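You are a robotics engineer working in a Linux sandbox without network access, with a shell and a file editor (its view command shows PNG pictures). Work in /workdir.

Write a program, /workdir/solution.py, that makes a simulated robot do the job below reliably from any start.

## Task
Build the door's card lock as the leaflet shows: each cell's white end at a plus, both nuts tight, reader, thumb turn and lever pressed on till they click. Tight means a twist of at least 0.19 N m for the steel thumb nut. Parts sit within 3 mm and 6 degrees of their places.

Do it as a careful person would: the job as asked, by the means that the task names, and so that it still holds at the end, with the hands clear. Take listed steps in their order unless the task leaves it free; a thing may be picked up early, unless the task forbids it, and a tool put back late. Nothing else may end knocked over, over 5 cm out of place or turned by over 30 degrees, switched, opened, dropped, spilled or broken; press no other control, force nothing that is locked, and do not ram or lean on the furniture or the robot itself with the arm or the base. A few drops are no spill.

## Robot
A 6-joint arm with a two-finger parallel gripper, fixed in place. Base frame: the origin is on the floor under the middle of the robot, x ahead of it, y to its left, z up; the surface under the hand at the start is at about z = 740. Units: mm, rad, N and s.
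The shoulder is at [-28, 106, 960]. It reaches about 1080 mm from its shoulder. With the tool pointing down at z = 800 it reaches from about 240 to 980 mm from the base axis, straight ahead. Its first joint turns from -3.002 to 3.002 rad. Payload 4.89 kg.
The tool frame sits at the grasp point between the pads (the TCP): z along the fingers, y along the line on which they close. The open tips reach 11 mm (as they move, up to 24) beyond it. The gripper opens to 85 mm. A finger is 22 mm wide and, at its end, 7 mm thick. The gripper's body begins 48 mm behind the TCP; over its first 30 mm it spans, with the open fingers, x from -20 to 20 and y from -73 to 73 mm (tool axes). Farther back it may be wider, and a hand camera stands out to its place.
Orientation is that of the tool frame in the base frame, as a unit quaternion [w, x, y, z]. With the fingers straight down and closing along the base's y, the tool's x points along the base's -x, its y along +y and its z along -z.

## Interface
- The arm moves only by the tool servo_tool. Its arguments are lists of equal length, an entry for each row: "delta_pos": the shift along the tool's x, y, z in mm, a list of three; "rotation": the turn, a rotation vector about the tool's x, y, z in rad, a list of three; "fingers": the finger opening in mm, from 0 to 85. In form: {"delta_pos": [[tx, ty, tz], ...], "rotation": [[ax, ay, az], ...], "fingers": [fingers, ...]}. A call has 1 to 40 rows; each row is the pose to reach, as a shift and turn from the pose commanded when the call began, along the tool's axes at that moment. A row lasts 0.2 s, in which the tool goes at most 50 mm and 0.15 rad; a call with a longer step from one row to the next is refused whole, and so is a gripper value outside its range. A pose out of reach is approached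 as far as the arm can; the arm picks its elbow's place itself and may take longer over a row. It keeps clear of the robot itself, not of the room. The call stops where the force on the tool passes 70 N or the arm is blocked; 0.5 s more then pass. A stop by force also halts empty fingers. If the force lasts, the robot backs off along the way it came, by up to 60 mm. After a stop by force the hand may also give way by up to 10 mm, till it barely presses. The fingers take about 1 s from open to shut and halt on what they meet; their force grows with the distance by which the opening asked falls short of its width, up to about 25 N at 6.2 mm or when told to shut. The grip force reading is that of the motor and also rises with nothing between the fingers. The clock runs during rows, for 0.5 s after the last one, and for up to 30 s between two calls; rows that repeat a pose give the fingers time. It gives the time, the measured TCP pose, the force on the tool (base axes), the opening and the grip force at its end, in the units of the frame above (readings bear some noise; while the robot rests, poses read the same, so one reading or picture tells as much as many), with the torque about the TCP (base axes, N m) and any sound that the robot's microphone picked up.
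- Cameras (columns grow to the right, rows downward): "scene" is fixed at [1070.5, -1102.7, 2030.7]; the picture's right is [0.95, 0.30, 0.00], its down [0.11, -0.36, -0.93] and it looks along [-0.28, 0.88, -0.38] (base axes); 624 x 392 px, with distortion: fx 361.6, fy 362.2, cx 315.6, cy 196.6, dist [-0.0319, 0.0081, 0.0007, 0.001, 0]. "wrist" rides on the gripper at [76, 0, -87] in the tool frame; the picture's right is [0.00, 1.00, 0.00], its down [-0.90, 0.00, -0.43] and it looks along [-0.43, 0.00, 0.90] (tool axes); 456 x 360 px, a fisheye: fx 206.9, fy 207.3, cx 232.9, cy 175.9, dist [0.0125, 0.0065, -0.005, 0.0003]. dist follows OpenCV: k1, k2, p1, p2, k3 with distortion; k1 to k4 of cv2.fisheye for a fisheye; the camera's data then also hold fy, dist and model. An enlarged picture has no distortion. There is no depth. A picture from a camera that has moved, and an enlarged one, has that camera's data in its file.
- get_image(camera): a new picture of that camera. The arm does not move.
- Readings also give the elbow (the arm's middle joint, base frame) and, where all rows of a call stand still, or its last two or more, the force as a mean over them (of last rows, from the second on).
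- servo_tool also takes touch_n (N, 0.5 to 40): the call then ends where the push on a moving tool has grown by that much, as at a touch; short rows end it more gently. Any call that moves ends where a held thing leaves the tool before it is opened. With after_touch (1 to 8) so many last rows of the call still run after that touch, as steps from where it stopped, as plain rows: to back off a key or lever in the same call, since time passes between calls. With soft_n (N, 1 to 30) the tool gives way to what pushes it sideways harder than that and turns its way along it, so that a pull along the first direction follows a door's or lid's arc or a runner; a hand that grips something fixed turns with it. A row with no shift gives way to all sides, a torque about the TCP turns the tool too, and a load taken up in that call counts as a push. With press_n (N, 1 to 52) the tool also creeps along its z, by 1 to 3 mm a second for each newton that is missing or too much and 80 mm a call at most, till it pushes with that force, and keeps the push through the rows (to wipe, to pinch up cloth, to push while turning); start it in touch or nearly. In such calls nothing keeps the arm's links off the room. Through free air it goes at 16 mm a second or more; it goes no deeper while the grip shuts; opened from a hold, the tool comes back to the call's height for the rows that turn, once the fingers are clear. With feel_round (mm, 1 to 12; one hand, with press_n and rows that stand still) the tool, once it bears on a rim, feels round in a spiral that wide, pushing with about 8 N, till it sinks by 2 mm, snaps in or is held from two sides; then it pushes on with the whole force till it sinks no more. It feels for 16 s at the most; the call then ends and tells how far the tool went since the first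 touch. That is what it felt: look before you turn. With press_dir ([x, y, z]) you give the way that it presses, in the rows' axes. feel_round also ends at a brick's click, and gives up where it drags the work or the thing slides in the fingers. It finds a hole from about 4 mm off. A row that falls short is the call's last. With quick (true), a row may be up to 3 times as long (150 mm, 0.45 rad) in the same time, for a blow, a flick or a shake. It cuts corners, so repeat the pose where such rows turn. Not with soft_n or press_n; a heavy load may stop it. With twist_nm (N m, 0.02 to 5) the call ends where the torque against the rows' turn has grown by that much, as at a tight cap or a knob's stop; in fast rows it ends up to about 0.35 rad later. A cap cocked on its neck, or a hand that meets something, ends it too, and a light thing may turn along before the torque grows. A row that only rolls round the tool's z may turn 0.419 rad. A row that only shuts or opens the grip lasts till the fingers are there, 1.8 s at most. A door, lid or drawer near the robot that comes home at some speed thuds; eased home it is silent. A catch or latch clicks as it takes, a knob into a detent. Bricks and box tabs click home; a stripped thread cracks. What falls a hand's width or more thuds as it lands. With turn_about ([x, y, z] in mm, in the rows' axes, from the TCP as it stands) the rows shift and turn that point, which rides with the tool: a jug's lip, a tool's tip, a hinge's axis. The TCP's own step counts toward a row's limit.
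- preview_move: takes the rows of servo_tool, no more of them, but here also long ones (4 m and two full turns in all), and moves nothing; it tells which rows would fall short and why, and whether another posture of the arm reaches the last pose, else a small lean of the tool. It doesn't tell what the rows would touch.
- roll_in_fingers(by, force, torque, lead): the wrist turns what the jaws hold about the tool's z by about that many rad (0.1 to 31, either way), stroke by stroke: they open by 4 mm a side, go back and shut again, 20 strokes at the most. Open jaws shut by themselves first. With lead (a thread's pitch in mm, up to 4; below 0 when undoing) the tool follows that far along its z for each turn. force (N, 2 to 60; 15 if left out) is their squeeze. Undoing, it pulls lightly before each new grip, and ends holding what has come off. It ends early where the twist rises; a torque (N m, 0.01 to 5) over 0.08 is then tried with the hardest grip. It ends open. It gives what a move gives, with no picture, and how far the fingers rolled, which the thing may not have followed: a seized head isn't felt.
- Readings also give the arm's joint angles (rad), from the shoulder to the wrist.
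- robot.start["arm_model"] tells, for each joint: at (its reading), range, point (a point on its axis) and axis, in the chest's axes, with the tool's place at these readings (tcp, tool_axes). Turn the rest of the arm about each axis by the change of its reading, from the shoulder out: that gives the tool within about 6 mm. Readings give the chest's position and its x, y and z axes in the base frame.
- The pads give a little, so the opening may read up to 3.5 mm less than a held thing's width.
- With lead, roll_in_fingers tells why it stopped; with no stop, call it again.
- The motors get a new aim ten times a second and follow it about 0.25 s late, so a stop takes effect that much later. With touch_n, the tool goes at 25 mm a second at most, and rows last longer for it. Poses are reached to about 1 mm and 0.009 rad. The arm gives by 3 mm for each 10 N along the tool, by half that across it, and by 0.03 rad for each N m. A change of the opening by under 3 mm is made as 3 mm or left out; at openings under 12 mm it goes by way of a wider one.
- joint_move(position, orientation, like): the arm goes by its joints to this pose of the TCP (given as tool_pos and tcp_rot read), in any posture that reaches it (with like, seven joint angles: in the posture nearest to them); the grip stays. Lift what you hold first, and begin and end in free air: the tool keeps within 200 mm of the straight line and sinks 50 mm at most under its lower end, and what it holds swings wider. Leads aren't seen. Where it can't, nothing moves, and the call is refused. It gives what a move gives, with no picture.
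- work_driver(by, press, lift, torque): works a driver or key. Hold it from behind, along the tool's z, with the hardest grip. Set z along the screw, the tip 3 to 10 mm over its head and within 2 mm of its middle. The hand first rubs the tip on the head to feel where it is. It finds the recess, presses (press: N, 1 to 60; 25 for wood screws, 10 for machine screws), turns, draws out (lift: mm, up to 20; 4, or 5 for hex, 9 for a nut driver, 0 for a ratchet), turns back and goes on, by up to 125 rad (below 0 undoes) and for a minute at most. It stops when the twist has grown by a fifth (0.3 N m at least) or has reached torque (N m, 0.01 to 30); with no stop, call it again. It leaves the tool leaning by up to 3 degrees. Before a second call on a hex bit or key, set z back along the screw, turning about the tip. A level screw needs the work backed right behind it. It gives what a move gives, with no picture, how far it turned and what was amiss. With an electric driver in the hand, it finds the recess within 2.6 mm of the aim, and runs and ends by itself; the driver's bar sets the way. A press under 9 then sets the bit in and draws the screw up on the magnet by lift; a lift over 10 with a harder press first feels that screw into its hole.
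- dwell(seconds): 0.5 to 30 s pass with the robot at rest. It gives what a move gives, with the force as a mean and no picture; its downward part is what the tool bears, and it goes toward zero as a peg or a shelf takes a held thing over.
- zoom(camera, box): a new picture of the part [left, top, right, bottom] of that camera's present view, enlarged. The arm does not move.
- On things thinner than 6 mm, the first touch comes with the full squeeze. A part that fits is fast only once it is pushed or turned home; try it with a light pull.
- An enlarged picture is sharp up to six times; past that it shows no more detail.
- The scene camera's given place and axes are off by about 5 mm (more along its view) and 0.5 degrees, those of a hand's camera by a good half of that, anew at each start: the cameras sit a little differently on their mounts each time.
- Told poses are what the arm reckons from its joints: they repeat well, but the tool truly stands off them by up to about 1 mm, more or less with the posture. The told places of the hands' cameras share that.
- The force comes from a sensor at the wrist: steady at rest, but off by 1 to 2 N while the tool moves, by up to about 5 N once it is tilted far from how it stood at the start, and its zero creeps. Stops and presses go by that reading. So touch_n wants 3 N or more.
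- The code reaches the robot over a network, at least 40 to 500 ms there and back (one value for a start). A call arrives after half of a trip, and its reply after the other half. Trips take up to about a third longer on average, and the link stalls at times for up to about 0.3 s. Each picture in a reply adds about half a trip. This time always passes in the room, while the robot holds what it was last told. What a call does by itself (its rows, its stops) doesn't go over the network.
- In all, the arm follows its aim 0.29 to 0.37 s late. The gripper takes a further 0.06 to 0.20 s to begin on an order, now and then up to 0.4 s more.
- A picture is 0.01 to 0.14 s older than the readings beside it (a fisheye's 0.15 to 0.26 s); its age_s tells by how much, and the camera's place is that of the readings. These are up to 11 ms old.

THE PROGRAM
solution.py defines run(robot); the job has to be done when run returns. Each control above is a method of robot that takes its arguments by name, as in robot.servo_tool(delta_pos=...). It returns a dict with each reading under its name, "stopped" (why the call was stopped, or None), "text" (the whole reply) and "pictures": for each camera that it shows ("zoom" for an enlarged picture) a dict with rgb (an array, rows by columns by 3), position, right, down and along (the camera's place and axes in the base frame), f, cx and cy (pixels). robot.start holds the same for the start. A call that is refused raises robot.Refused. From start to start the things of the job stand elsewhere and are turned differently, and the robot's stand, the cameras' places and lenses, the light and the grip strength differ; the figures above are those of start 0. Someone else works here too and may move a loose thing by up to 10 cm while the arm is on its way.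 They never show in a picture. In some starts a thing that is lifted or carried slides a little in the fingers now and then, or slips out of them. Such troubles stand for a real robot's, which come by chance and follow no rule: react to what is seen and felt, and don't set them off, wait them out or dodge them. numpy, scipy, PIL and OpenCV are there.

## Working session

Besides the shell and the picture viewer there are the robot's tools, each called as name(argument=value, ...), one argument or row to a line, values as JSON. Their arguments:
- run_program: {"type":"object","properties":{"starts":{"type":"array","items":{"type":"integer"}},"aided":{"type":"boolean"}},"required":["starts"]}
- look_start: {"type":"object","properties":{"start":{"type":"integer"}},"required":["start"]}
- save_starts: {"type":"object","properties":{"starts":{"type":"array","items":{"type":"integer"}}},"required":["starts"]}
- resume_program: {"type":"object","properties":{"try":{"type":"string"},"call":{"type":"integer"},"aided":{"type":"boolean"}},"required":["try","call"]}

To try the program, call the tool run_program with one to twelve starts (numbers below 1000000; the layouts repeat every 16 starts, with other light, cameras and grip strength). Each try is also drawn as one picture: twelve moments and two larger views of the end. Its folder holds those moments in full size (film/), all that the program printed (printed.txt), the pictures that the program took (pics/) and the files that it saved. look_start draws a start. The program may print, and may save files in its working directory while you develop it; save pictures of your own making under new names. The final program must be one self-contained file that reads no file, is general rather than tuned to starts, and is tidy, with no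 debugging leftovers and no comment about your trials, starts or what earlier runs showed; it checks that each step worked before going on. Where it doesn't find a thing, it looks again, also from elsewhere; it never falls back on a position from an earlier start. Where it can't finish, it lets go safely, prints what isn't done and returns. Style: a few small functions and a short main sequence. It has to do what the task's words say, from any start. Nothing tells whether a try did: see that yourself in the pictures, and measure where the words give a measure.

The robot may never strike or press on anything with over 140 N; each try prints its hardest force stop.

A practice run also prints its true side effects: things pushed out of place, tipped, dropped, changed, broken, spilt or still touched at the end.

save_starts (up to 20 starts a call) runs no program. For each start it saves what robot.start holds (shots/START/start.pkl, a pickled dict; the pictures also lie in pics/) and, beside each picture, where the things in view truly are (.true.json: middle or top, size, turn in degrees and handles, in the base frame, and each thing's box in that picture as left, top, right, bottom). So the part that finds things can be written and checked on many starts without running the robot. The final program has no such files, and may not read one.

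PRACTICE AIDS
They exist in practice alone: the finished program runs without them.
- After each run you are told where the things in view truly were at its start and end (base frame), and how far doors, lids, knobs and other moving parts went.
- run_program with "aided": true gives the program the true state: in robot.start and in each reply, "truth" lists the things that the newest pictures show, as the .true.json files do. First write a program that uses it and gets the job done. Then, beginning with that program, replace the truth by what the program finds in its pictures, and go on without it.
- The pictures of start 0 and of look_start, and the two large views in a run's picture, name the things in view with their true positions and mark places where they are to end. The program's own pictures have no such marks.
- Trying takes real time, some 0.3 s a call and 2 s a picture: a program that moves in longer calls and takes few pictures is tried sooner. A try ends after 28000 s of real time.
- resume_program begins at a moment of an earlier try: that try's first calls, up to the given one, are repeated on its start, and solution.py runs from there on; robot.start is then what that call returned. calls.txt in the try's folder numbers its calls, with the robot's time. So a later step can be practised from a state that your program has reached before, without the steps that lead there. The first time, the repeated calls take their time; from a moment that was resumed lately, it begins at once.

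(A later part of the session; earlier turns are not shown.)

```bash
cd /workdir && cat dev/p1.py
```

```text
"""Builds the door's card lock as the leaflet shows.

Every part is a small 3D model that is found and fitted in the hand camera's pictures.
Poses are 4 x 4 matrices in the base frame; lengths are in mm, angles in rad.
"""
from dataclasses import dataclass, field
from functools import lru_cache
from itertools import combinations, product

import cv2
import numpy as np
from numpy.linalg import inv, norm
from scipy.spatial.transform import Rotation

PI = np.pi
UP = np.array([0.0, 0.0, 1.0])
TABLE = 740.0
CHANCE = np.random.default_rng(0)


class Trouble(Exception):
    """A step did not work out."""


class Lost(Trouble):
    """A thing was not found."""


# ---------------------------------------------------------------- poses

def pose(x=0.0, y=0.0, z=0.0, turn=(0, 0, 0)):
    T = np.eye(4)
    T[:3, :3] = Rotation.from_rotvec(turn).as_matrix()
    T[:3, 3] = x, y, z
    return T


def spin(yaw):
    return pose(turn=(0, 0, yaw))


def apply(T, points):
    return np.asarray(points, float) @ T[:3, :3].T + T[:3, 3]


def turn_of(T):
    return Rotation.from_matrix(T[:3, :3]).as_rotvec()


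def heading(T):
    return np.arctan2(T[1, 0], T[0, 0])


def raised(T, height):
    return pose(z=height) @ T


def tipped(point, turn):
    """A turn about a point."""
    return pose(*point, turn) @ pose(*-np.asarray(point))


def lean_of(tool):
    return np.arccos(np.clip(-tool[2, 2], -1, 1))


def unit(v):
    return v / (norm(v, axis=-1, keepdims=True) + 1e-12)


def wrap(angle):
    return (angle + PI) % (2 * PI) - PI


DOWN = pose(turn=(0, PI, 0))


def tool_pose(point, yaw, lean=(0, 0, 0)):
    """The tool pointing down, its camera looking along yaw, then leant by a rotation vector."""
    return pose(*point, turn=lean) @ spin(yaw) @ DOWN


def yaw_and_lean(tool):
    axis = np.cross(-UP, tool[:3, 2])
    lean = unit(axis) * np.arctan2(norm(axis), -tool[2, 2])
    return turn_of(pose(turn=-lean) @ tool @ DOWN)[2], lean


# ---------------------------------------------------------------- shapes

@dataclass
class Shape:
    """Edge samples (point, tangent, the two faces' normals, is it only an outline) and convex solids."""
    edges: np.ndarray = field(default_factory=lambda: np.zeros((0, 13)))
    solids: list = field(default_factory=list)

    def __add__(self, other):
        return Shape(np.vstack([self.edges, other.edges]), self.solids + other.solids)

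    def moved(self, T):
        edges = self.edges.copy()
        edges[:, :12] = (edges[:, :12].reshape(-1, 3) @ T[:3, :3].T).reshape(-1, 12)
        edges[:, :3] += T[:3, 3]
        back = inv(T)
        return Shape(edges, [planes @ back for planes in self.solids])

    def bulk(self):
        return Shape(solids=self.solids)

    def spans(self, points, ways, margin):
        """For each solid, grown by a margin: where rays from the points enter and leave it."""
        for planes in self.solids:
            rate = ways @ planes[:, :3].T + 1e-9
            reach = (margin - points @ planes[:, :3].T - planes[:, 3]) / rate
            yield np.where(rate < 0, reach, 0).max(1), np.where(rate > 0, reach, 1e4).min(1)

    def hides(self, points, eye):
        """Which points a solid hides from the eye."""
        hidden = np.zeros(len(points), bool)
        for enter, leave in self.spans(points, eye - points, -0.15):
            hidden |= enter < np.minimum(leave, 1)
        return hidden

    def escape(self, points, way, margin=0):
        """How far each point has to go along a way till it is past all solids."""
        far = np.zeros(len(points))
        for enter, leave in self.spans(points, way, margin):
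            far = np.maximum(far, leave * (enter < leave))
        return far

    def seen_from(self, eye):
        ray = eye - self.edges[:, :3]
        a, b = (ray * self.edges[:, 6:9]).sum(1) > 0, (ray * self.edges[:, 9:12]).sum(1) > 0
        edges = self.edges[np.where(self.edges[:, 12] > 0, a ^ b, a | b)]
        return edges[~self.hides(edges[:, :3], eye)]

    def distance(self, points):
        """About how near the points come to the solids; below 0 inside."""
        return min([(points @ p[:, :3].T + p[:, 3]).max(1).min() for p in self.solids], default=1e3)


def outline(a, b, r=0, at=(0, 0), facets=12):
    """The corners, anticlockwise, of an a x b rectangle rounded by r."""
    r = min(r, a / 2, b / 2)
    arcs = []
    for k, sign in enumerate([(1, 1), (-1, 1), (-1, -1), (1, -1)]):
        t = (k + np.linspace(0, 1, facets + 1)) * PI / 2
        arcs.append(np.multiply(sign, [a / 2 - r, b / 2 - r]) + r * np.c_[np.cos(t), np.sin(t)])
    corners = np.vstack(arcs)
    return corners[norm(corners - np.roll(corners, 1, 0), axis=1) > 1e-6] + at


def edge_samples(starts, ends, faces1, faces2, step, outline_only=False):
    rows = []
    for a, b, n1, n2 in zip(*np.broadcast_arrays(starts, ends, faces1, faces2)):
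        count = max(1, round(norm(b - a) / step))
        points = a + ((np.arange(count) + 0.5) / count)[:, None] * (b - a)
        rows.append(np.c_[points, np.tile(np.r_[unit(b - a), n1, n2, outline_only], (count, 1))])
    return np.vstack(rows)


def body(a, b, r, z0, z1, chamfer=0, at=(0, 0), facets=12, step=1.0):
    """An upright prism on a rounded rectangle, with an optional chamfer round its top."""
    levels = [(z0, 0), (z1 - chamfer, 0)] + [(z1, chamfer)] * (chamfer > 0)
    rings = [np.insert(outline(a - 2 * inset, b - 2 * inset, r, at, facets), 2, z, 1) for z, inset in levels]
    walls = [unit(np.cross(np.roll(low, -1, 0) - low, high - low)) for low, high in zip(rings, rings[1:])]
    faces = [-UP] + walls + [UP]
    edges = [edge_samples(ring, np.roll(ring, -1, 0), below, above, step)
             for ring, below, above in zip(rings, faces, faces[1:])]
    edges.append(edge_samples(rings[0], rings[1], np.roll(walls[0], 1, 0), walls[0], step, r > 0))
    planes = [np.c_[wall, -(wall * ring).sum(1)] for wall, ring in zip(walls, rings)]
    return Shape(np.vstack(edges), [np.vstack(planes + [[0, 0, 1, -z1], [0, 0, -1, z0]])])


def rod(d, z0, z1, chamfer=0, at=(0, 0), facets=12):
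    return body(d, d, d / 2, z0, z1, chamfer, at, facets)


def mark(a, b, r, z, at=(0, 0), step=0.7, facing=UP):
    """The rim of a hole or of a printed mark on a level face."""
    corners = np.insert(outline(a, b, r, at, 8), 2, z, 1)
    return Shape(edge_samples(corners, np.roll(corners, -1, 0), facing, facing, step))


def ring(d, z, at=(0, 0), facing=UP):
    return mark(d, d, d / 2, z, at, facing=facing)


def joined(shapes):
    return sum(shapes, Shape())


@dataclass(eq=False)
class Kind:
    """A kind of thing; its frame is under the middle of its foot."""
    name: str
    shape: Shape
    level: float              # height of the face by which it is searched
    patches: list             # (colour, outline) on that face
    symmetry: int             # ways round that count as the same
    grips: list = ()          # to fit it: (closing direction, width, height of the fingertips, shift to the side)
    pinches: list = ()        # to take it however it lies: (closing direction, width, point between the pads)
    lies: list = ()           # the turns that bring it to rest on another side
    reversible: bool = False  # upside down counts as the same
    stand: float = 0          # height of its foot over the table before it is fitted
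    hollows: Shape = field(default_factory=Shape)  # holes and pockets that its solids leave out

    def __post_init__(self):
        self.points = self.shape.edges[::3, :3]
        low, high = self.shape.edges[:, :3].min(0), self.shape.edges[:, :3].max(0)
        self.middle, self.height, self.radius = (low + high) / 2, high[2], norm(high - low) / 2


SLOTS = (-27, -9, 9, 27)
PLUS_SIDE = (1, -1, 1, -1)
STUDS, PINS = (-146, 146), ((-40, -19), (-16, 19))
HOLDER_AT, BOARD_AT, MOTOR_AT, LEVER_AT, TURN_AT = -92, -28, 12, 56, 106
X, Y = (0, 0, PI / 2), (0, 0, 0)  # turns that bring y onto a closing direction
OVER, ON_X, ON_Y = (PI, 0, 0), (0, PI / 2, 0), (PI / 2, 0, 0)

DOOR = Kind("door", joined(
    [body(316, 59, 0, -10, 0, step=2), body(350, 110, 0, -50, -10, step=3),
     mark(77.2, 55.6, 0, 0, (HOLDER_AT, 0), 2), mark(25.2, 41.2, 0, 0, (MOTOR_AT, 0), 1.5),
     mark(8.6, 8.6, 0, 0, (LEVER_AT, 0)), mark(6.6, 6.6, 0, 0, (TURN_AT, 0)), body(22, 156, 0, -50, -42).bulk()]
    + [rod(8, 0, 3.2, 0, at, 4) + rod(4, 3.2, 11.2, 0.8, at, 3) for at in PINS]
    + [rod(10, 0, 16, 0, (u, 0), 4) + rod(6, 16, 32, 1, (u, 0), 4) for u in STUDS]),
    0, [("grey", outline(316, 59))], 1, stand=50, hollows=joined(
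        body(a, b, 0, -7, 0, at=(u, 0), step=99)
        for a, b, u in ((77, 55, HOLDER_AT), (25, 41, MOTOR_AT), (9, 9, LEVER_AT), (7, 7, TURN_AT))))
LONG = Kind("long spindle", body(8, 8, 0, 0, 75, 1.2), 75, [("grey", outline(7, 7))], 4,
            [(X, 8, 34, 0)], [(X, 8, (0, 0, z)) for z in (48, 58)], [ON_X], True, 6)
SHORT = Kind("short spindle", body(6, 6, 0, 0, 62, 1), 62, [("yellow", outline(6, 6))], 4,
             [(X, 6, 34, 0)], [(X, 6, (0, 0, z)) for z in (44, 52)], [ON_X], True, 6)
MOTOR = Kind("clutch motor", body(24, 40, 1, 0, 18, facets=2) + body(14, 24, 0.6, 18, 20, facets=1),
             18, [("grey", outline(24, 40))], 2, [(Y, 40, 9, 0), (X, 24, 9, 0)],
             [(Y, 40, (0, 0, 10))] + [(X, 24, (0, y, 10)) for y in (0, 10, -10)], [OVER, ON_X, ON_Y])
CASSETTE = Kind("spring cassette", rod(42, 0, 12, 0.5) + mark(9, 9, 0, 12, step=0.4) + mark(9, 9, 0, 0, step=0.4, facing=-UP),
                12, [("yellow", outline(42, 42, 21))], 4, [((0, 0, a), 42, 2, 0) for a in (0, 0.4, -0.4, PI / 4)],
                [((0, 0, k * PI / 8), 42, (0, 0, 6)) for k in range(4)], [ON_X], True)
HOLDER = Kind("cell holder", joined(
    [Shape(body(76, 54.4, 0, 0, 10).edges), body(76, 54.4, 0, 0, 2.5).bulk()]
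    + [mark(15.2, 51.6, 0, 10, (u, 0), 2) for u in SLOTS]
    + [body(2.8, 54.4, 0, 0, 10, at=(u, 0)).bulk() for u in (-36.6, -18, 0, 18, 36.6)]
    + [body(76, 1.4, 0, 0, 10, at=(0, v)).bulk() for v in (-26.5, 26.5)]
    + [mark(9, 1.9, 0, 3.3, (u, 18 * side)) for u in SLOTS for side in (1, -1)]
    + [mark(1.9, 9, 0, 3.3, (u, 18 * side)) for u, side in zip(SLOTS, PLUS_SIDE)]),
    10, [("grey", outline(76, 54.4))], 2, [(Y, 54.4, 4, 0)],
    [(Y, 54.4, (x, 0, 5.5)) for x in (0, 22, -22)] + [(X, 76, (0, y, 5.5)) for y in (0, 14, -14)], [OVER, ON_X, ON_Y])
BOARD = Kind("circuit board", joined(
    [body(40, 52, 0, 0, 1.6), body(16, 19.8, 0, 1.6, 11.6)]
    + [ring(5.2, 1.6, (12 * s, 19 * s)) + ring(5.2, 0, (12 * s, 19 * s), -UP)
       + body(10, 7, 0, 1.6, 3.1, at=(11 * s, -18.5 * s)) for s in (1, -1)]),
    1.6, [("green", outline(40, 52))], 2, [(X, 16, 3.8, 0)],
    [(X, 16, (0, 0, 7)), (Y, 19.8, (0, 0, 7)), (Y, 52, (0, 0, 1))] + [(X, 40, (0, y, 1)) for y in (0, 12, -12)], [OVER])
CELL = Kind("cell", (rod(14.1, -25.1, 12.35) + rod(14.1, 12.35, 23.3) + rod(5, 23.3, 25.1, facets=3)).moved(pose(z=7, turn=ON_X)),
            7, [("green", outline(37.6, 14, at=(-6.2, 0))), ("grey", outline(11, 14, at=(18, 0)))], 1,
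            [(X, 50.2, 5, s) for s in (0, 3, -3, 6.5, -6.5)] + [(X, 50.2, 7.8, 0)],
            [(X, 50.2, (0, 0, 7))] + [(Y, 14, (x, 0, 6)) for x in (0, 12, -12)])
COVER = Kind("lock cover", joined(
    [body(324.2, 66, 0, 0, 29, step=2), mark(67.7, 45.7, 3, 29, (HOLDER_AT, 0), 1.5),
     ring(13.5, 29, (LEVER_AT, 0)), ring(10.6, 29, (TURN_AT, 0))] + [ring(6.8, 29, (u, 0)) for u in STUDS]),
    29, [("grey", outline(324, 66))], 1, [(Y, 66, 6, 0)],
    [(Y, 66, (x, 0, z)) for x, z in ((0, 12), (0, 20), (0, 26), (16, 22), (-16, 22))])
NUT = Kind("thumb nut", rod(27, 4, 14, facets=3) + rod(16, 0, 4, facets=6) + ring(6.5, 14) + ring(6.5, 0, facing=-UP),
           14, [("grey", outline(27, 27, 13.5))], 12, [((0, 0, PI / 12), 26.5, 4, 0)], [((0, 0, PI / 12), 26.5, (0, 0, 9))], [OVER, ON_X])
BUSH = Kind("nylon bush", rod(32, 0, 8) + ring(12.4, 8) + ring(12.4, 0, facing=-UP), 8, [("grey", outline(32, 32, 16))], 12,
            [(X, 32, 1.8, 0)], [(X, 32, (0, 0, 4.6))], [ON_X], True)
READER = Kind("card reader", joined(
    [body(78, 56, 6, 3, 14, 2, facets=4), body(67, 45, 3, 0, 3, facets=2)]
    + [ring(d + w, 14.3) for d in (10, 22, 34) for w in (-1.5, 1.5)]),
    14, [("grey", outline(78, 56, 6))], 2, [(Y, 56, 4.5, 0)],
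    [(Y, 56, (x, 0, 7.5)) for x in (0, 20, -20)] + [(X, 78, (0, 0, 7.5))], [OVER, ON_X, ON_Y])
TURN = Kind("thumb turn", rod(24, 0, 14.3) + body(10, 32, 3, 14.3, 27.8, 1.5, facets=3) + mark(6.6, 6.6, 0, 0, facing=-UP),
            21, [("grey", outline(24, 28, 12))], 2, [(X, 10, 16, 0)],
            [(X, 10, (0, 0, 21)), (Y, 32, (0, 0, 21)), (X, 24, (0, 0, 7))], [OVER, ON_X, ON_Y])
LEVER = Kind("lever", joined(
    [rod(24, 0, 43, 1), body(18, 117, 5.8, 28.3, 41.7, 3, at=(0, -55.5), facets=3), mark(8.6, 8.6, 0, 0, facing=-UP)]),
    42, [("grey", outline(17, 125, 6, (0, -51)))], 1, [(X, 24, 16, 0)],
    [(X, 24, (0, 0, 20)), (X, 24, (0, 0, 30)), (Y, 24, (0, 0, 8)), (X, 18, (0, -35, 35))],
    [OVER, ON_X, (0, -PI / 2, 0)], stand=30)
REST = Kind("cell rest", joined([body(136, 60, 0, 0, 3, step=2)] + [
    body(3, 8, 0, 3, 9, at=at).bulk() for at in product(range(-63, 64, 18), (-20, 20))]),
    3, [("grey", outline(136, 60))], 2)
ON_RACK = {LONG: -45, SHORT: -2, LEVER: 44}
RACK = Kind("spindle block", joined(
    [body(124, 60, 0, 0, 30, step=2), body(8, 8, 0, 30, 56, at=(44, 0)).bulk(),
     body(18, 82, 0, 0, 3, at=(44, -71), step=2), body(18, 12, 0, 0, 57, at=(44, -104), step=2)]),
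    30, [], 1, hollows=joined(body(9, 9, 0, 6, 56, at=(u, 0), step=99) for u in ON_RACK.values()))
LEAFLET = Kind("leaflet", (body(420, 324, 0, -4, 0, at=(0, 162), step=6) + body(420, 324, 0, -150, 0, at=(0, 162)).bulk())
               .moved(pose(z=3, turn=(0.95, 0, 0))), 3, [("grey", outline(420, 30, at=(0, 15)))], 1)
NEIGHBOURS = Kind("neighbours", body(300, 800, 0, 0, 30, at=(-615, 0), step=9) + body(300, 800, 0, 0, 200, at=(600, 0), step=9),
                  0, [], 1)


@lru_cache
def lies_of(kind):
    """The ways in which a thing may lie, each as a kind of its own with the thing's pose in it."""
    lies = [(kind, np.eye(4))]
    for turn in kind.lies:
        T = pose(turn=turn) @ pose(*-kind.middle)
        T = raised(T, -apply(T, kind.points)[:, 2].min())
        shape = kind.shape.moved(T)
        hull = cv2.convexHull(np.float32(shape.edges[:, :2]))[:, 0]
        level = np.median(shape.seen_from(1e5 * UP)[:, 2])
        lies.append((Kind(kind.name, shape, level, [(kind.patches[0][0], hull)], 1 + kind.reversible), T))
    return lies


def plainest(kind, T):
    """Of the poses that mean the same for a thing, the most upright."""
    if kind is CELL:
        return T @ tipped(kind.middle, (-np.arctan2(T[2, 1], T[2, 2]), 0, 0))
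    return T @ pose(z=kind.height, turn=OVER) if kind.reversible and T[2, 2] < 0 else T


# ---------------------------------------------------------------- pictures

class View:
    """One picture of the hand camera; `camera` is its pose, `cover` what hides things in it."""

    def __init__(self, picture, tool, camera, cover):
        self.lens, self.tool, self.camera, self.cover = picture, tool, camera, cover
        self.rgb = np.asarray(picture["rgb"], np.float32)
        self.tones = cv2.GaussianBlur(12 * np.sqrt(self.rgb + 8), (0, 0), 0.8)
        self.new_edges, self.new_areas = np.ones((2, *self.rgb.shape[:2]), np.float32)
        self.grain = 0.2 + np.median(norm(self.tones[2:] - self.tones[:-2], axis=2)) / 2

    def pixels(self, local):
        return lens_pixels(self.lens, local)

    def shows(self, local, margin=4):
        uv = self.pixels(local)
        return (local[:, 2] > 10) & (uv > margin).all(1) & (uv < np.subtract(self.rgb.shape[1::-1], margin + 1)).all(1)

    def ignore(self, things):
        """Blanks out things that are known, so that they are not taken for others."""
        for thing in things:
            to_camera = inv(self.camera) @ thing.pose
            local = apply(to_camera, thing.kind.shape.seen_from(inv(to_camera)[:3, 3])[:, :3])
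            local = local[local[:, 2] > 30]
            spots = np.int32(self.pixels(local).round())
            for spot, depth in zip(spots.tolist(), local[:, 2]):
                cv2.circle(self.new_edges, spot, round(1.8 * self.lens["f"] / depth), 0, -1)
            for mask in [self.new_areas] + [self.new_edges] * (thing.kind is LEAFLET) if len(spots) else []:
                cv2.fillConvexPoly(mask, cv2.convexHull(spots), 0)

    def nearest_edges(self, local, tangents, reach):
        """For points in the camera's frame: the nearest edge's pixel, the normal and how clear the edge is."""
        uv = self.pixels(local)
        along = unit(self.pixels(local + 0.1 * tangents) - uv)
        across = along[:, ::-1] * [1, -1]
        steps = np.arange(-np.ceil(reach) - 2, np.ceil(reach) + 3)
        slopes = []
        for shift in (-2, 0, 2):
            spots = ((uv + shift * along)[:, None] + steps[:, None] * across[:, None]).astype(np.float32)
            profile = cv2.remap(self.tones, spots, None, cv2.INTER_LINEAR, borderMode=cv2.BORDER_REPLICATE)
            slopes.append((profile[:, 2:] - profile[:, :-2]) / 2)
        slope = np.maximum(norm(np.mean(slopes, 0), axis=2) - 0.5 * norm(slopes[0] - slopes[2], axis=2) / 2, 0)
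        before, here, after, steps = slope[:, :-2], slope[:, 1:-1], slope[:, 2:], steps[2:-2]
        merit = np.sqrt(here) * ((here >= before) & (here >= after)) * np.exp(-(steps / reach) ** 2)
        best = np.arange(len(uv)), merit.argmax(1)
        a, b, c = before[best], here[best], after[best]
        offset = steps[best[1]] + np.clip(0.5 * (a - c) / np.minimum(a - 2 * b + c, -1e-6), -0.5, 0.5)
        found = uv + offset[:, None] * across
        new = cv2.remap(self.new_edges, np.float32(found[None]), None, cv2.INTER_NEAREST)[0]
        return found, across, np.clip((b / self.grain - 1.2) / 2, 0, 1) * (merit[best] > 0) * new


def told_camera(picture):
    axes = np.c_[picture["right"], picture["down"], picture["along"]]
    return pose(*picture["position"], Rotation.from_matrix(axes).as_rotvec())


def lens_pixels(lens, local):
    flat = local[:, :2] / np.maximum(local[:, 2:], 1e-3)
    if lens.get("model") == "fisheye":
        radius = norm(local[:, :2], axis=1, keepdims=True)
        angle = np.arctan2(radius, local[:, 2:])
        flat = unit(local[:, :2]) * angle * np.polyval([*lens["dist"][::-1], 1], angle ** 2)
    return flat * [lens["f"], lens.get("fy", lens["f"])] + [lens["cx"] - 0.5, lens["cy"] - 0.5]


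@dataclass(order=True)
class Fit:
    sure: float                               # midway between the support and its least in any one direction
    support: float                            # the share of the visible edges that were found
    pose: np.ndarray = field(compare=False)
    mount: np.ndarray = field(compare=False)  # the correction to the camera's mount


def fit(shape, guess, views, slack, reach=1.5, mount_slack=(0,) * 6):
    """Moves a shape until its edges lie on those in the pictures.

    slack: how far off the guess may be along and about its own axes; reach: how far to look at first.
    With mount_slack the camera's mount is fitted too.
    """
    scale = np.r_[slack, mount_slack]
    x = np.zeros(12)

    def poses(x):
        d = x * scale
        return guess @ pose(*d[:3], d[3:6]), pose(*d[6:9], d[9:])

    def misses(x):
        T, mount = poses(x)
        return np.concatenate([((view.pixels(apply(inv(view.camera @ mount) @ T, points)) - found) * across).sum(1)
                               for view, points, found, across, _, _ in matches])

    for span in [reach * 0.7 ** k for k in range(12) if reach * 0.7 ** k > 0.5] + [0.5, 0.5]:
        T, mount = poses(x)
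        matches = []
        for view in views:
            to_camera = inv(view.camera @ mount) @ T
            edges = shape.seen_from(inv(to_camera)[:3, 3])
            edges = edges[view.shows(apply(to_camera, edges[:, :3]))]
            edges = edges[~view.cover.hides(apply(T, edges[:, :3]), view.camera[:3, 3])]
            if len(edges):
                local = apply(to_camera, edges[:, :3])
                pixels = np.clip(span * view.lens["f"] / local[:, 2].mean(), 2, 40)
                found = view.nearest_edges(local, edges[:, 3:6] @ to_camera[:3, :3].T, pixels)
                matches.append((view, edges[:, :3], *found, np.tile([pixels, 160 / len(edges)], (len(edges), 1))))
        if sum(len(match[1]) for match in matches) < 15:
            return Fit(0.0, 0.0, guess, np.eye(4))
        clear, (pixels, share) = (np.concatenate([match[k] for match in matches]).T for k in (4, 5))
        miss = misses(x)
        slopes = np.array([(misses(x + 1e-3 * e) - miss) / 1e-3 if s else 0 * miss
                           for e, s in zip(np.eye(12), scale)]).T
        step = np.zeros(12)
        for _ in range(6):
            weight = clear * share / pixels / (1 + (3 * (miss + slopes @ step) / pixels) ** 2) ** 1.5
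            step = -np.linalg.solve(slopes.T @ (slopes * weight[:, None]) + np.eye(12), slopes.T @ (weight * miss) + x)
        x = x + step
    found = clear * (np.abs(miss + slopes @ step) < 0.6 * pixels)
    across = np.vstack([match[3] for match in matches])
    worst = np.linalg.eigvals(np.linalg.solve(across.T @ across + np.eye(2), across.T * found @ across)).real.min()
    return Fit((found.mean() + worst) / 2, found.mean(), *poses(x))
```

```bash
cd /workdir && cat dev/p2.py dev/p3.py
```

```text
# ---------------------------------------------------------------- searching

def colour_maps(rgb, wood):
    """How grey (or black), green and yellow each pixel is, beside the colour of the table's wood."""
    r, g, b = np.moveaxis(np.log(rgb + 12), 2, 0)
    warm, leafy = r - b - wood[0], g - r - wood[1]
    green = np.clip((leafy - 0.3) / 0.15, 0, 1) * np.clip((g - b - 0.08) / 0.08, 0, 1)
    grey = np.clip(np.maximum((-warm - 0.1) / 0.12, (wood[2] - g - 0.7) / 0.25), 0, 1)
    return {"green": green, "grey": grey * (1 - green),
            "yellow": np.clip((g - b - wood[0] - wood[1] - 0.15) / 0.2, 0, 1)}


def wood_colour(views):
    logs = np.log(np.vstack([view.rgb[::4, ::4].reshape(-1, 3) for view in views]) + 12)
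    tints = np.c_[logs[:, 0] - logs[:, 2], logs[:, 1] - logs[:, 0], logs[:, 1]]
    return np.median(tints[(tints[:, 0] > 0.2) & (logs[:, 1] > 4)], axis=0)


def plan_view(views, frame, size, grid, colours, wood):
    """Edge directions and colours on the plane of a frame, as the pictures show them together."""
    nx, ny = (np.array(size) / grid / 2).astype(int)
    points = np.stack([*np.meshgrid(np.arange(-nx, nx + 1), np.arange(-ny, ny + 1)), np.zeros((2 * ny + 1, 2 * nx + 1))], 2)
    points = apply(frame, grid * points.reshape(-1, 3))
    total, weights = 0, 1e-3
    for view in views:
        local = apply(inv(view.camera), points)
        shown = view.shows(local).reshape(2 * ny + 1, -1)
        if not shown.any():
            continue
        coarser = grid * view.lens["f"] / np.median(local[shown.ravel(), 2])
        spots = np.clip(view.pixels(local), -9, 9999).reshape(*shown.shape, 2).astype(np.float32)
        rgb = cv2.remap(cv2.GaussianBlur(view.rgb, (0, 0), max(0.5, 0.4 * coarser)), spots, None,
                        cv2.INTER_LINEAR, borderMode=cv2.BORDER_REPLICATE)
        dy, dx = np.gradient(np.log(rgb + 20), axis=(0, 1))
        new_edges, new_areas = (cv2.remap(mask, spots, None, cv2.INTER_LINEAR) for mask in (view.new_edges, view.new_areas))
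        gain = new_edges / ((dx * dx + dy * dy).sum(2) + 0.004)
        maps = colour_maps(rgb, wood)
        maps["grey"] *= new_areas
        layers = [gain * (dx * dx - dy * dy).sum(2), 2 * gain * (dx * dy).sum(2)] + [maps[c] for c in colours]
        weight = cv2.distanceTransform(shown.astype(np.uint8), cv2.DIST_L1, 3).clip(0, 40 / grid)[..., None]
        total, weights = total + weight * np.dstack(layers), weights + weight
    return np.float32(total / weights + np.zeros((2 * ny + 1, 2 * nx + 1, 2 + len(colours))))


def template(kind, edges, yaw, grid, half):
    """What plan_view shows of a thing that is turned by yaw."""
    layers = np.zeros((2 * half + 1, 2 * half + 1, 2 + len(kind.patches)), np.float32)
    turn = spin(yaw)[:2, :2].T
    x, y = np.round((edges[:, :2] - kind.middle[:2]) @ turn / grid + half).astype(int).T
    angle = 2 * (np.arctan2(edges[:, 4], edges[:, 3]) + yaw)
    np.add.at(layers[..., :2], (y, x), -0.5 * np.c_[np.cos(angle), np.sin(angle)] / len(edges))
    for k, (_, corners) in enumerate(kind.patches):
        corners = (corners - kind.middle[:2]) @ turn / grid + half
        inside = cv2.fillPoly(np.zeros(layers.shape[:2], np.uint8), [np.int32(16 * corners)], 1, shift=4)
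        around = cv2.dilate(inside, np.ones((7, 7), np.uint8)) - inside
        layers[..., 2 + k] = 0.5 * (inside / inside.sum() - around / around.sum()) / len(kind.patches)
    return layers


def candidates(kind, views, frame, size, wood, count):
    """The likeliest poses of a thing that stands on the frame's plane, its middle within size round the origin."""
    edges = kind.shape.seen_from(1e5 * UP)
    edges = edges[(np.abs(edges[:, 2] - kind.level) < 7.5) & (np.abs(edges[:, 5]) < 0.5)]
    radius = norm(edges[:, :2] - kind.middle[:2], axis=1).max()
    grid = np.clip(np.clip(np.ptp(edges[:, :2], axis=0).min() / 4, radius / 45, radius / 9), 1, 6)
    half = int(radius / grid) + 5
    plan = plan_view(views, frame @ pose(z=kind.level), np.add(size, 2 * half * grid), grid,
                     [colour for colour, _ in kind.patches], wood)
    span = 2 * PI / kind.symmetry
    yaws = np.linspace(0, span, int(span * radius / grid / 1.5) + 1, endpoint=False)
    best, best_yaw = -1, 0
    for yaw in yaws:
        score = cv2.matchTemplate(plan, template(kind, edges, yaw, grid, half), cv2.TM_CCORR)
        best, best_yaw = np.maximum(best, score), np.where(score > best, yaw, best_yaw)
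    found = []
    for _ in range(count):
        row, column = np.unravel_index(best.argmax(), best.shape)
        x, y = (np.array([column, row]) - np.array(best.shape[::-1]) // 2) * grid
        found.append((float(best[row, column]), frame @ pose(x, y) @ spin(best_yaw[row, column]) @ pose(*-kind.middle[:2])))
        cv2.circle(best, (int(column), int(row)), int(max(min(12, radius), radius / 3) / grid), -1, -1)
    return found


# ---------------------------------------------------------------- the arm

def tip_reach(opening):
    """How far the fingertips stand beyond the TCP."""
    return np.interp(opening, [0, 14, 24, 32, 42, 56, 66, 75, 85], [24.3, 24.6, 24.3, 23.6, 22.4, 19.9, 17.7, 14.9, 11.1])


def hand_boxes(opening):
    """The fingers and the gripper's body as boxes (x size, y size, y middle, z from, z to) in the tool frame."""
    tip = tip_reach(opening)
    layers = [(22, 7.5, 0, 5), (22, 15, 5, 36), (30, 34, 36, 60)]
    knuckles = np.interp(opening, [0, 23, 50, 85], [126, 132, 136, 146])
    return [(wide, thick, side * (opening + thick) / 2, tip - top, tip - low)
            for wide, thick, low, top in layers for side in (1, -1)] + [(42, knuckles, 0, -78, -48)]


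@lru_cache
def hand_points(opening, fine):
    """Points all over the fingers, the gripper, its camera and the wrist, in the tool frame."""
    boxes = [(0, *box, fine * (1 + k // 2)) for k, box in enumerate(hand_boxes(opening))]
    boxes += [(82, 40, 34, 0, -118, -75, 14), (0, 130, 18, 0, -125, -95, 14), (-40, 36, 46, 0, -122, -74, 14),
              (0, 84, 50, 0, -250, -83, 25), (0, 50, 84, 0, -250, -78, 25)]
    return np.vstack([list(product(*(np.linspace(low, high, int((high - low) / step) + 2) for low, high in
                                     ((x - a / 2, x + a / 2), (y - b / 2, y + b / 2), (z0, z1)))))
                      for x, a, b, y, z0, z1, step in boxes])


@lru_cache
def hand_shape(opening):
    return joined(body(a + 1, b + 1, 0, z0, z1 + 0.5, at=(0, y), step=99).bulk() for a, b, y, z0, z1 in hand_boxes(opening))


class Arm:
    """Moves the tool to poses in the base frame and takes pictures."""
    AXIS, SHOULDER, SIDEWAYS, WRIST, TOOL, STRETCH, ROLL = np.array([60.0, 0, 0]), 960, 134, 100, 242, 806, 2.9

    def __init__(self, robot):
        self.robot, self.state, self.opening = robot, robot.start, 85.0
        self.lens = robot.start["pictures"]["wrist"]
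        self.mount = inv(self.tool) @ told_camera(self.lens)
        self.mount_error, self.aim, self.clicked = np.eye(4), self.tool, False

    @property
    def tool(self):
        return pose(*self.state["tool_pos"], Rotation.from_quat(np.roll(self.state["tcp_rot"], -1)).as_rotvec())

    def posture(self, tool):
        """The first joint's angle, the wrist's roll, and the middles of the wrist's first joint and the forearm's end."""
        wrist = tool[:3, 3] - self.TOOL * tool[:3, 2] - self.AXIS
        swing = np.arctan2(wrist[1], wrist[0]) - np.arcsin(self.SIDEWAYS / max(norm(wrist[:2]), self.SIDEWAYS))
        sideways = np.array([-np.sin(swing), np.cos(swing), 0])
        outward = unit(np.cross(tool[:3, 2], sideways))
        roll = np.arctan2(outward @ tool[:3, 1], -outward @ tool[:3, 0])
        return swing, roll, self.AXIS + wrist - self.WRIST * outward - np.outer([0, self.SIDEWAYS], sideways)

    def reaches(self, tool):
        _, roll, joints = self.posture(tool)
        return abs(roll) < self.ROLL and 200 < norm(joints[1] - self.AXIS - self.SHOULDER * UP) < self.STRETCH

    def call(self, control, **arguments):
        """Runs a control that moves the robot; tells why it stopped, if it did."""
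        try:
            self.state = getattr(self.robot, control)(**arguments)
        except self.robot.Refused as refusal:
            raise Trouble(f"a move was refused: {refusal}")
        self.aim = self.tool
        for sound in " ".join(line for line in self.state["text"].splitlines() if line.startswith("heard")).split():
            self.clicked = "snap" in sound or self.clicked and "pop" not in sound
        return self.state["stopped"]

    def servo(self, poses, **options):
        """Runs rows through these poses. `aim` follows the commanded pose, which the tool reaches only roughly."""
        steps = [inv(self.aim) @ T for T in poses]
        stopped = self.call("servo_tool", delta_pos=[T[:3, 3].tolist() for T in steps],
                            rotation=[turn_of(T).tolist() for T in steps], fingers=[self.opening] * len(steps), **options)
        shift, turn = poses[-1][:3, 3] - self.tool[:3, 3], turn_of(poses[-1] @ inv(self.tool))
        log("      resid", shift, 1000 * turn, bool(self.state["stopped"]), options)
        if "press_n" not in options:
            shift, turn = (np.where(np.abs(d) < 2 * most, d.clip(-most, most), 0) for d, most in ((shift, 0.7), (turn, 0.006)))
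            self.aim = pose(*self.tool[:3, 3] + shift, turn_of(pose(turn=turn) @ self.tool))
        return stopped

    def line(self, start, goal, speed):
        """Poses from start to goal, easing in and out; the wrist rolls the way that keeps it off its stops."""
        (yaw0, lean0), (yaw1, lean1) = yaw_and_lean(start), yaw_and_lean(goal)
        (swing0, roll0, _), (swing1, roll1, _) = self.posture(start), self.posture(goal)
        rough = wrap(swing1 - swing0) - (roll1 - roll0)
        turn = rough + wrap(yaw1 - yaw0 - rough)
        shift = goal[:3, 3] - start[:3, 3]
        count = int(1.3 * max(norm(shift), 340 * (abs(turn) + norm(lean1 - lean0))) / speed) + 1
        times = np.arange(1, count + 1) / count
        return [tool_pose(start[:3, 3] + t * shift, yaw0 + t * turn, lean0 + t * (lean1 - lean0))
                for t in times - 0.25 * np.sin(2 * PI * times) / (2 * PI)]

    def move(self, *goals, speed=48):
        rows, start = [], self.aim
        for goal in goals:
            rows, start = rows + self.line(start, goal, speed), goal
        while rows:
            count = 20 if len(rows) > 38 or norm(turn_of(inv(self.tool) @ rows[min(20, len(rows) - 1)])) > 1.2 else 38
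            part, rows = rows[:count], rows[count:]
            stopped = self.servo(part + part[-1:] * (1 if rows else 2))
            if not stopped and norm(self.state["force"]) < 8 and 3 < norm(part[-1][:3, 3] - self.tool[:3, 3]) < 25:
                stopped = self.servo(part[-1:] * 3)
            if norm(self.state["force"]) > 14:
                raise Trouble("the hand has met something")
            if stopped or norm(part[-1][:3, 3] - self.tool[:3, 3]) > 8:
                raise Trouble(stopped or "the arm cannot get there")

    def look(self, point=None, size=0):
        """A picture of `size` mm round a point, or of all that the hand camera sees."""
        mount = self.mount @ self.mount_error
        if point is None:
            picture = self.robot.get_image(camera="wrist")["pictures"]["wrist"]
        else:
            local = apply(inv(self.tool @ mount), [point])
            half = np.clip(self.lens["f"] * np.arctan(size / 2 / norm(local)), 20, 110)
            middle = np.clip(lens_pixels(self.lens, local)[0], half, np.subtract(self.lens["rgb"].shape[1::-1], half))
            picture = self.robot.zoom(camera="wrist", box=[*(middle - half).tolist(), *(middle + half).tolist()])["pictures"]["zoom"]
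        tool = pose(*self.state["tool_pos"], turn_of(told_camera(picture) @ inv(self.mount)))
        return View(picture, tool, tool @ mount, hand_shape(round(self.state["grip_width"])).moved(tool))

    def viewpoints(self, point, distance, yaw=None):
        """Poses from which the camera looks down on a point, the handiest first."""
        outward = unit((point - self.AXIS) * [1, 1, 0])
        wish = yaw_and_lean(self.tool)[0] if yaw is None else yaw
        ways = sorted(product(np.arange(0, 1.01, 0.1), np.arange(-PI, PI, PI / 8)), key=lambda c: 8 * c[0] + abs(c[1]))
        tools = (tool_pose(point, wish + turn, lean * np.cross(outward, UP)) @ pose(*-self.mount[:3, 3] - distance * UP)
                 for lean, turn in ways)
        return filter(self.reaches, tools)

    def viewpoint(self, point, distance, yaw=None):
        for tool in self.viewpoints(point, distance, yaw):
            return tool
        raise Trouble("there is no place to look from")

    def settle(self, goal, point):
        """Goes to a pose; as the arm aims in whole millimetres, steps on till a point of the tool is nearest its place."""
        self.move(goal, speed=10)
        for _ in range(3):
            steps = np.round(0.88 * (apply(goal, point) - apply(self.tool, point)) * [1, 1, 0])
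            if steps.any():
                self.servo([pose(*steps) @ self.aim] * 3)

    def wiggle(self):
        """Leans lightly on what was touched and shifts to and fro by a millimetre, so that a part finds its hole."""
        star = [(0, 0), (1, 0), (0, 1), (-1, 0), (0, -1), (1, 0), (1, 1), (0, 0), (-1, 1), (0, 1),
                (0, 0), (-1, 0), (-1, -1), (0, 0), (1, -1), (0, -1), (0, 0)]
        self.servo([pose(x, y, -1) @ self.aim for x, y in star for _ in range(2)])

    def grip(self, opening):
        self.opening = float(opening)
        self.servo([self.aim] * 3)
        return self.state["grip_width"]

    def feel(self, shift, force, step=3.0):
        """Shifts the tool until it touches something; tells whether it did."""
        count = min(int(norm(shift) / step) + 1, 39)
        rows = [pose(*shift * (k + 1) / count) @ self.aim for k in range(count)]
        return bool(self.servo(rows + rows[-1:], touch_n=force))
```

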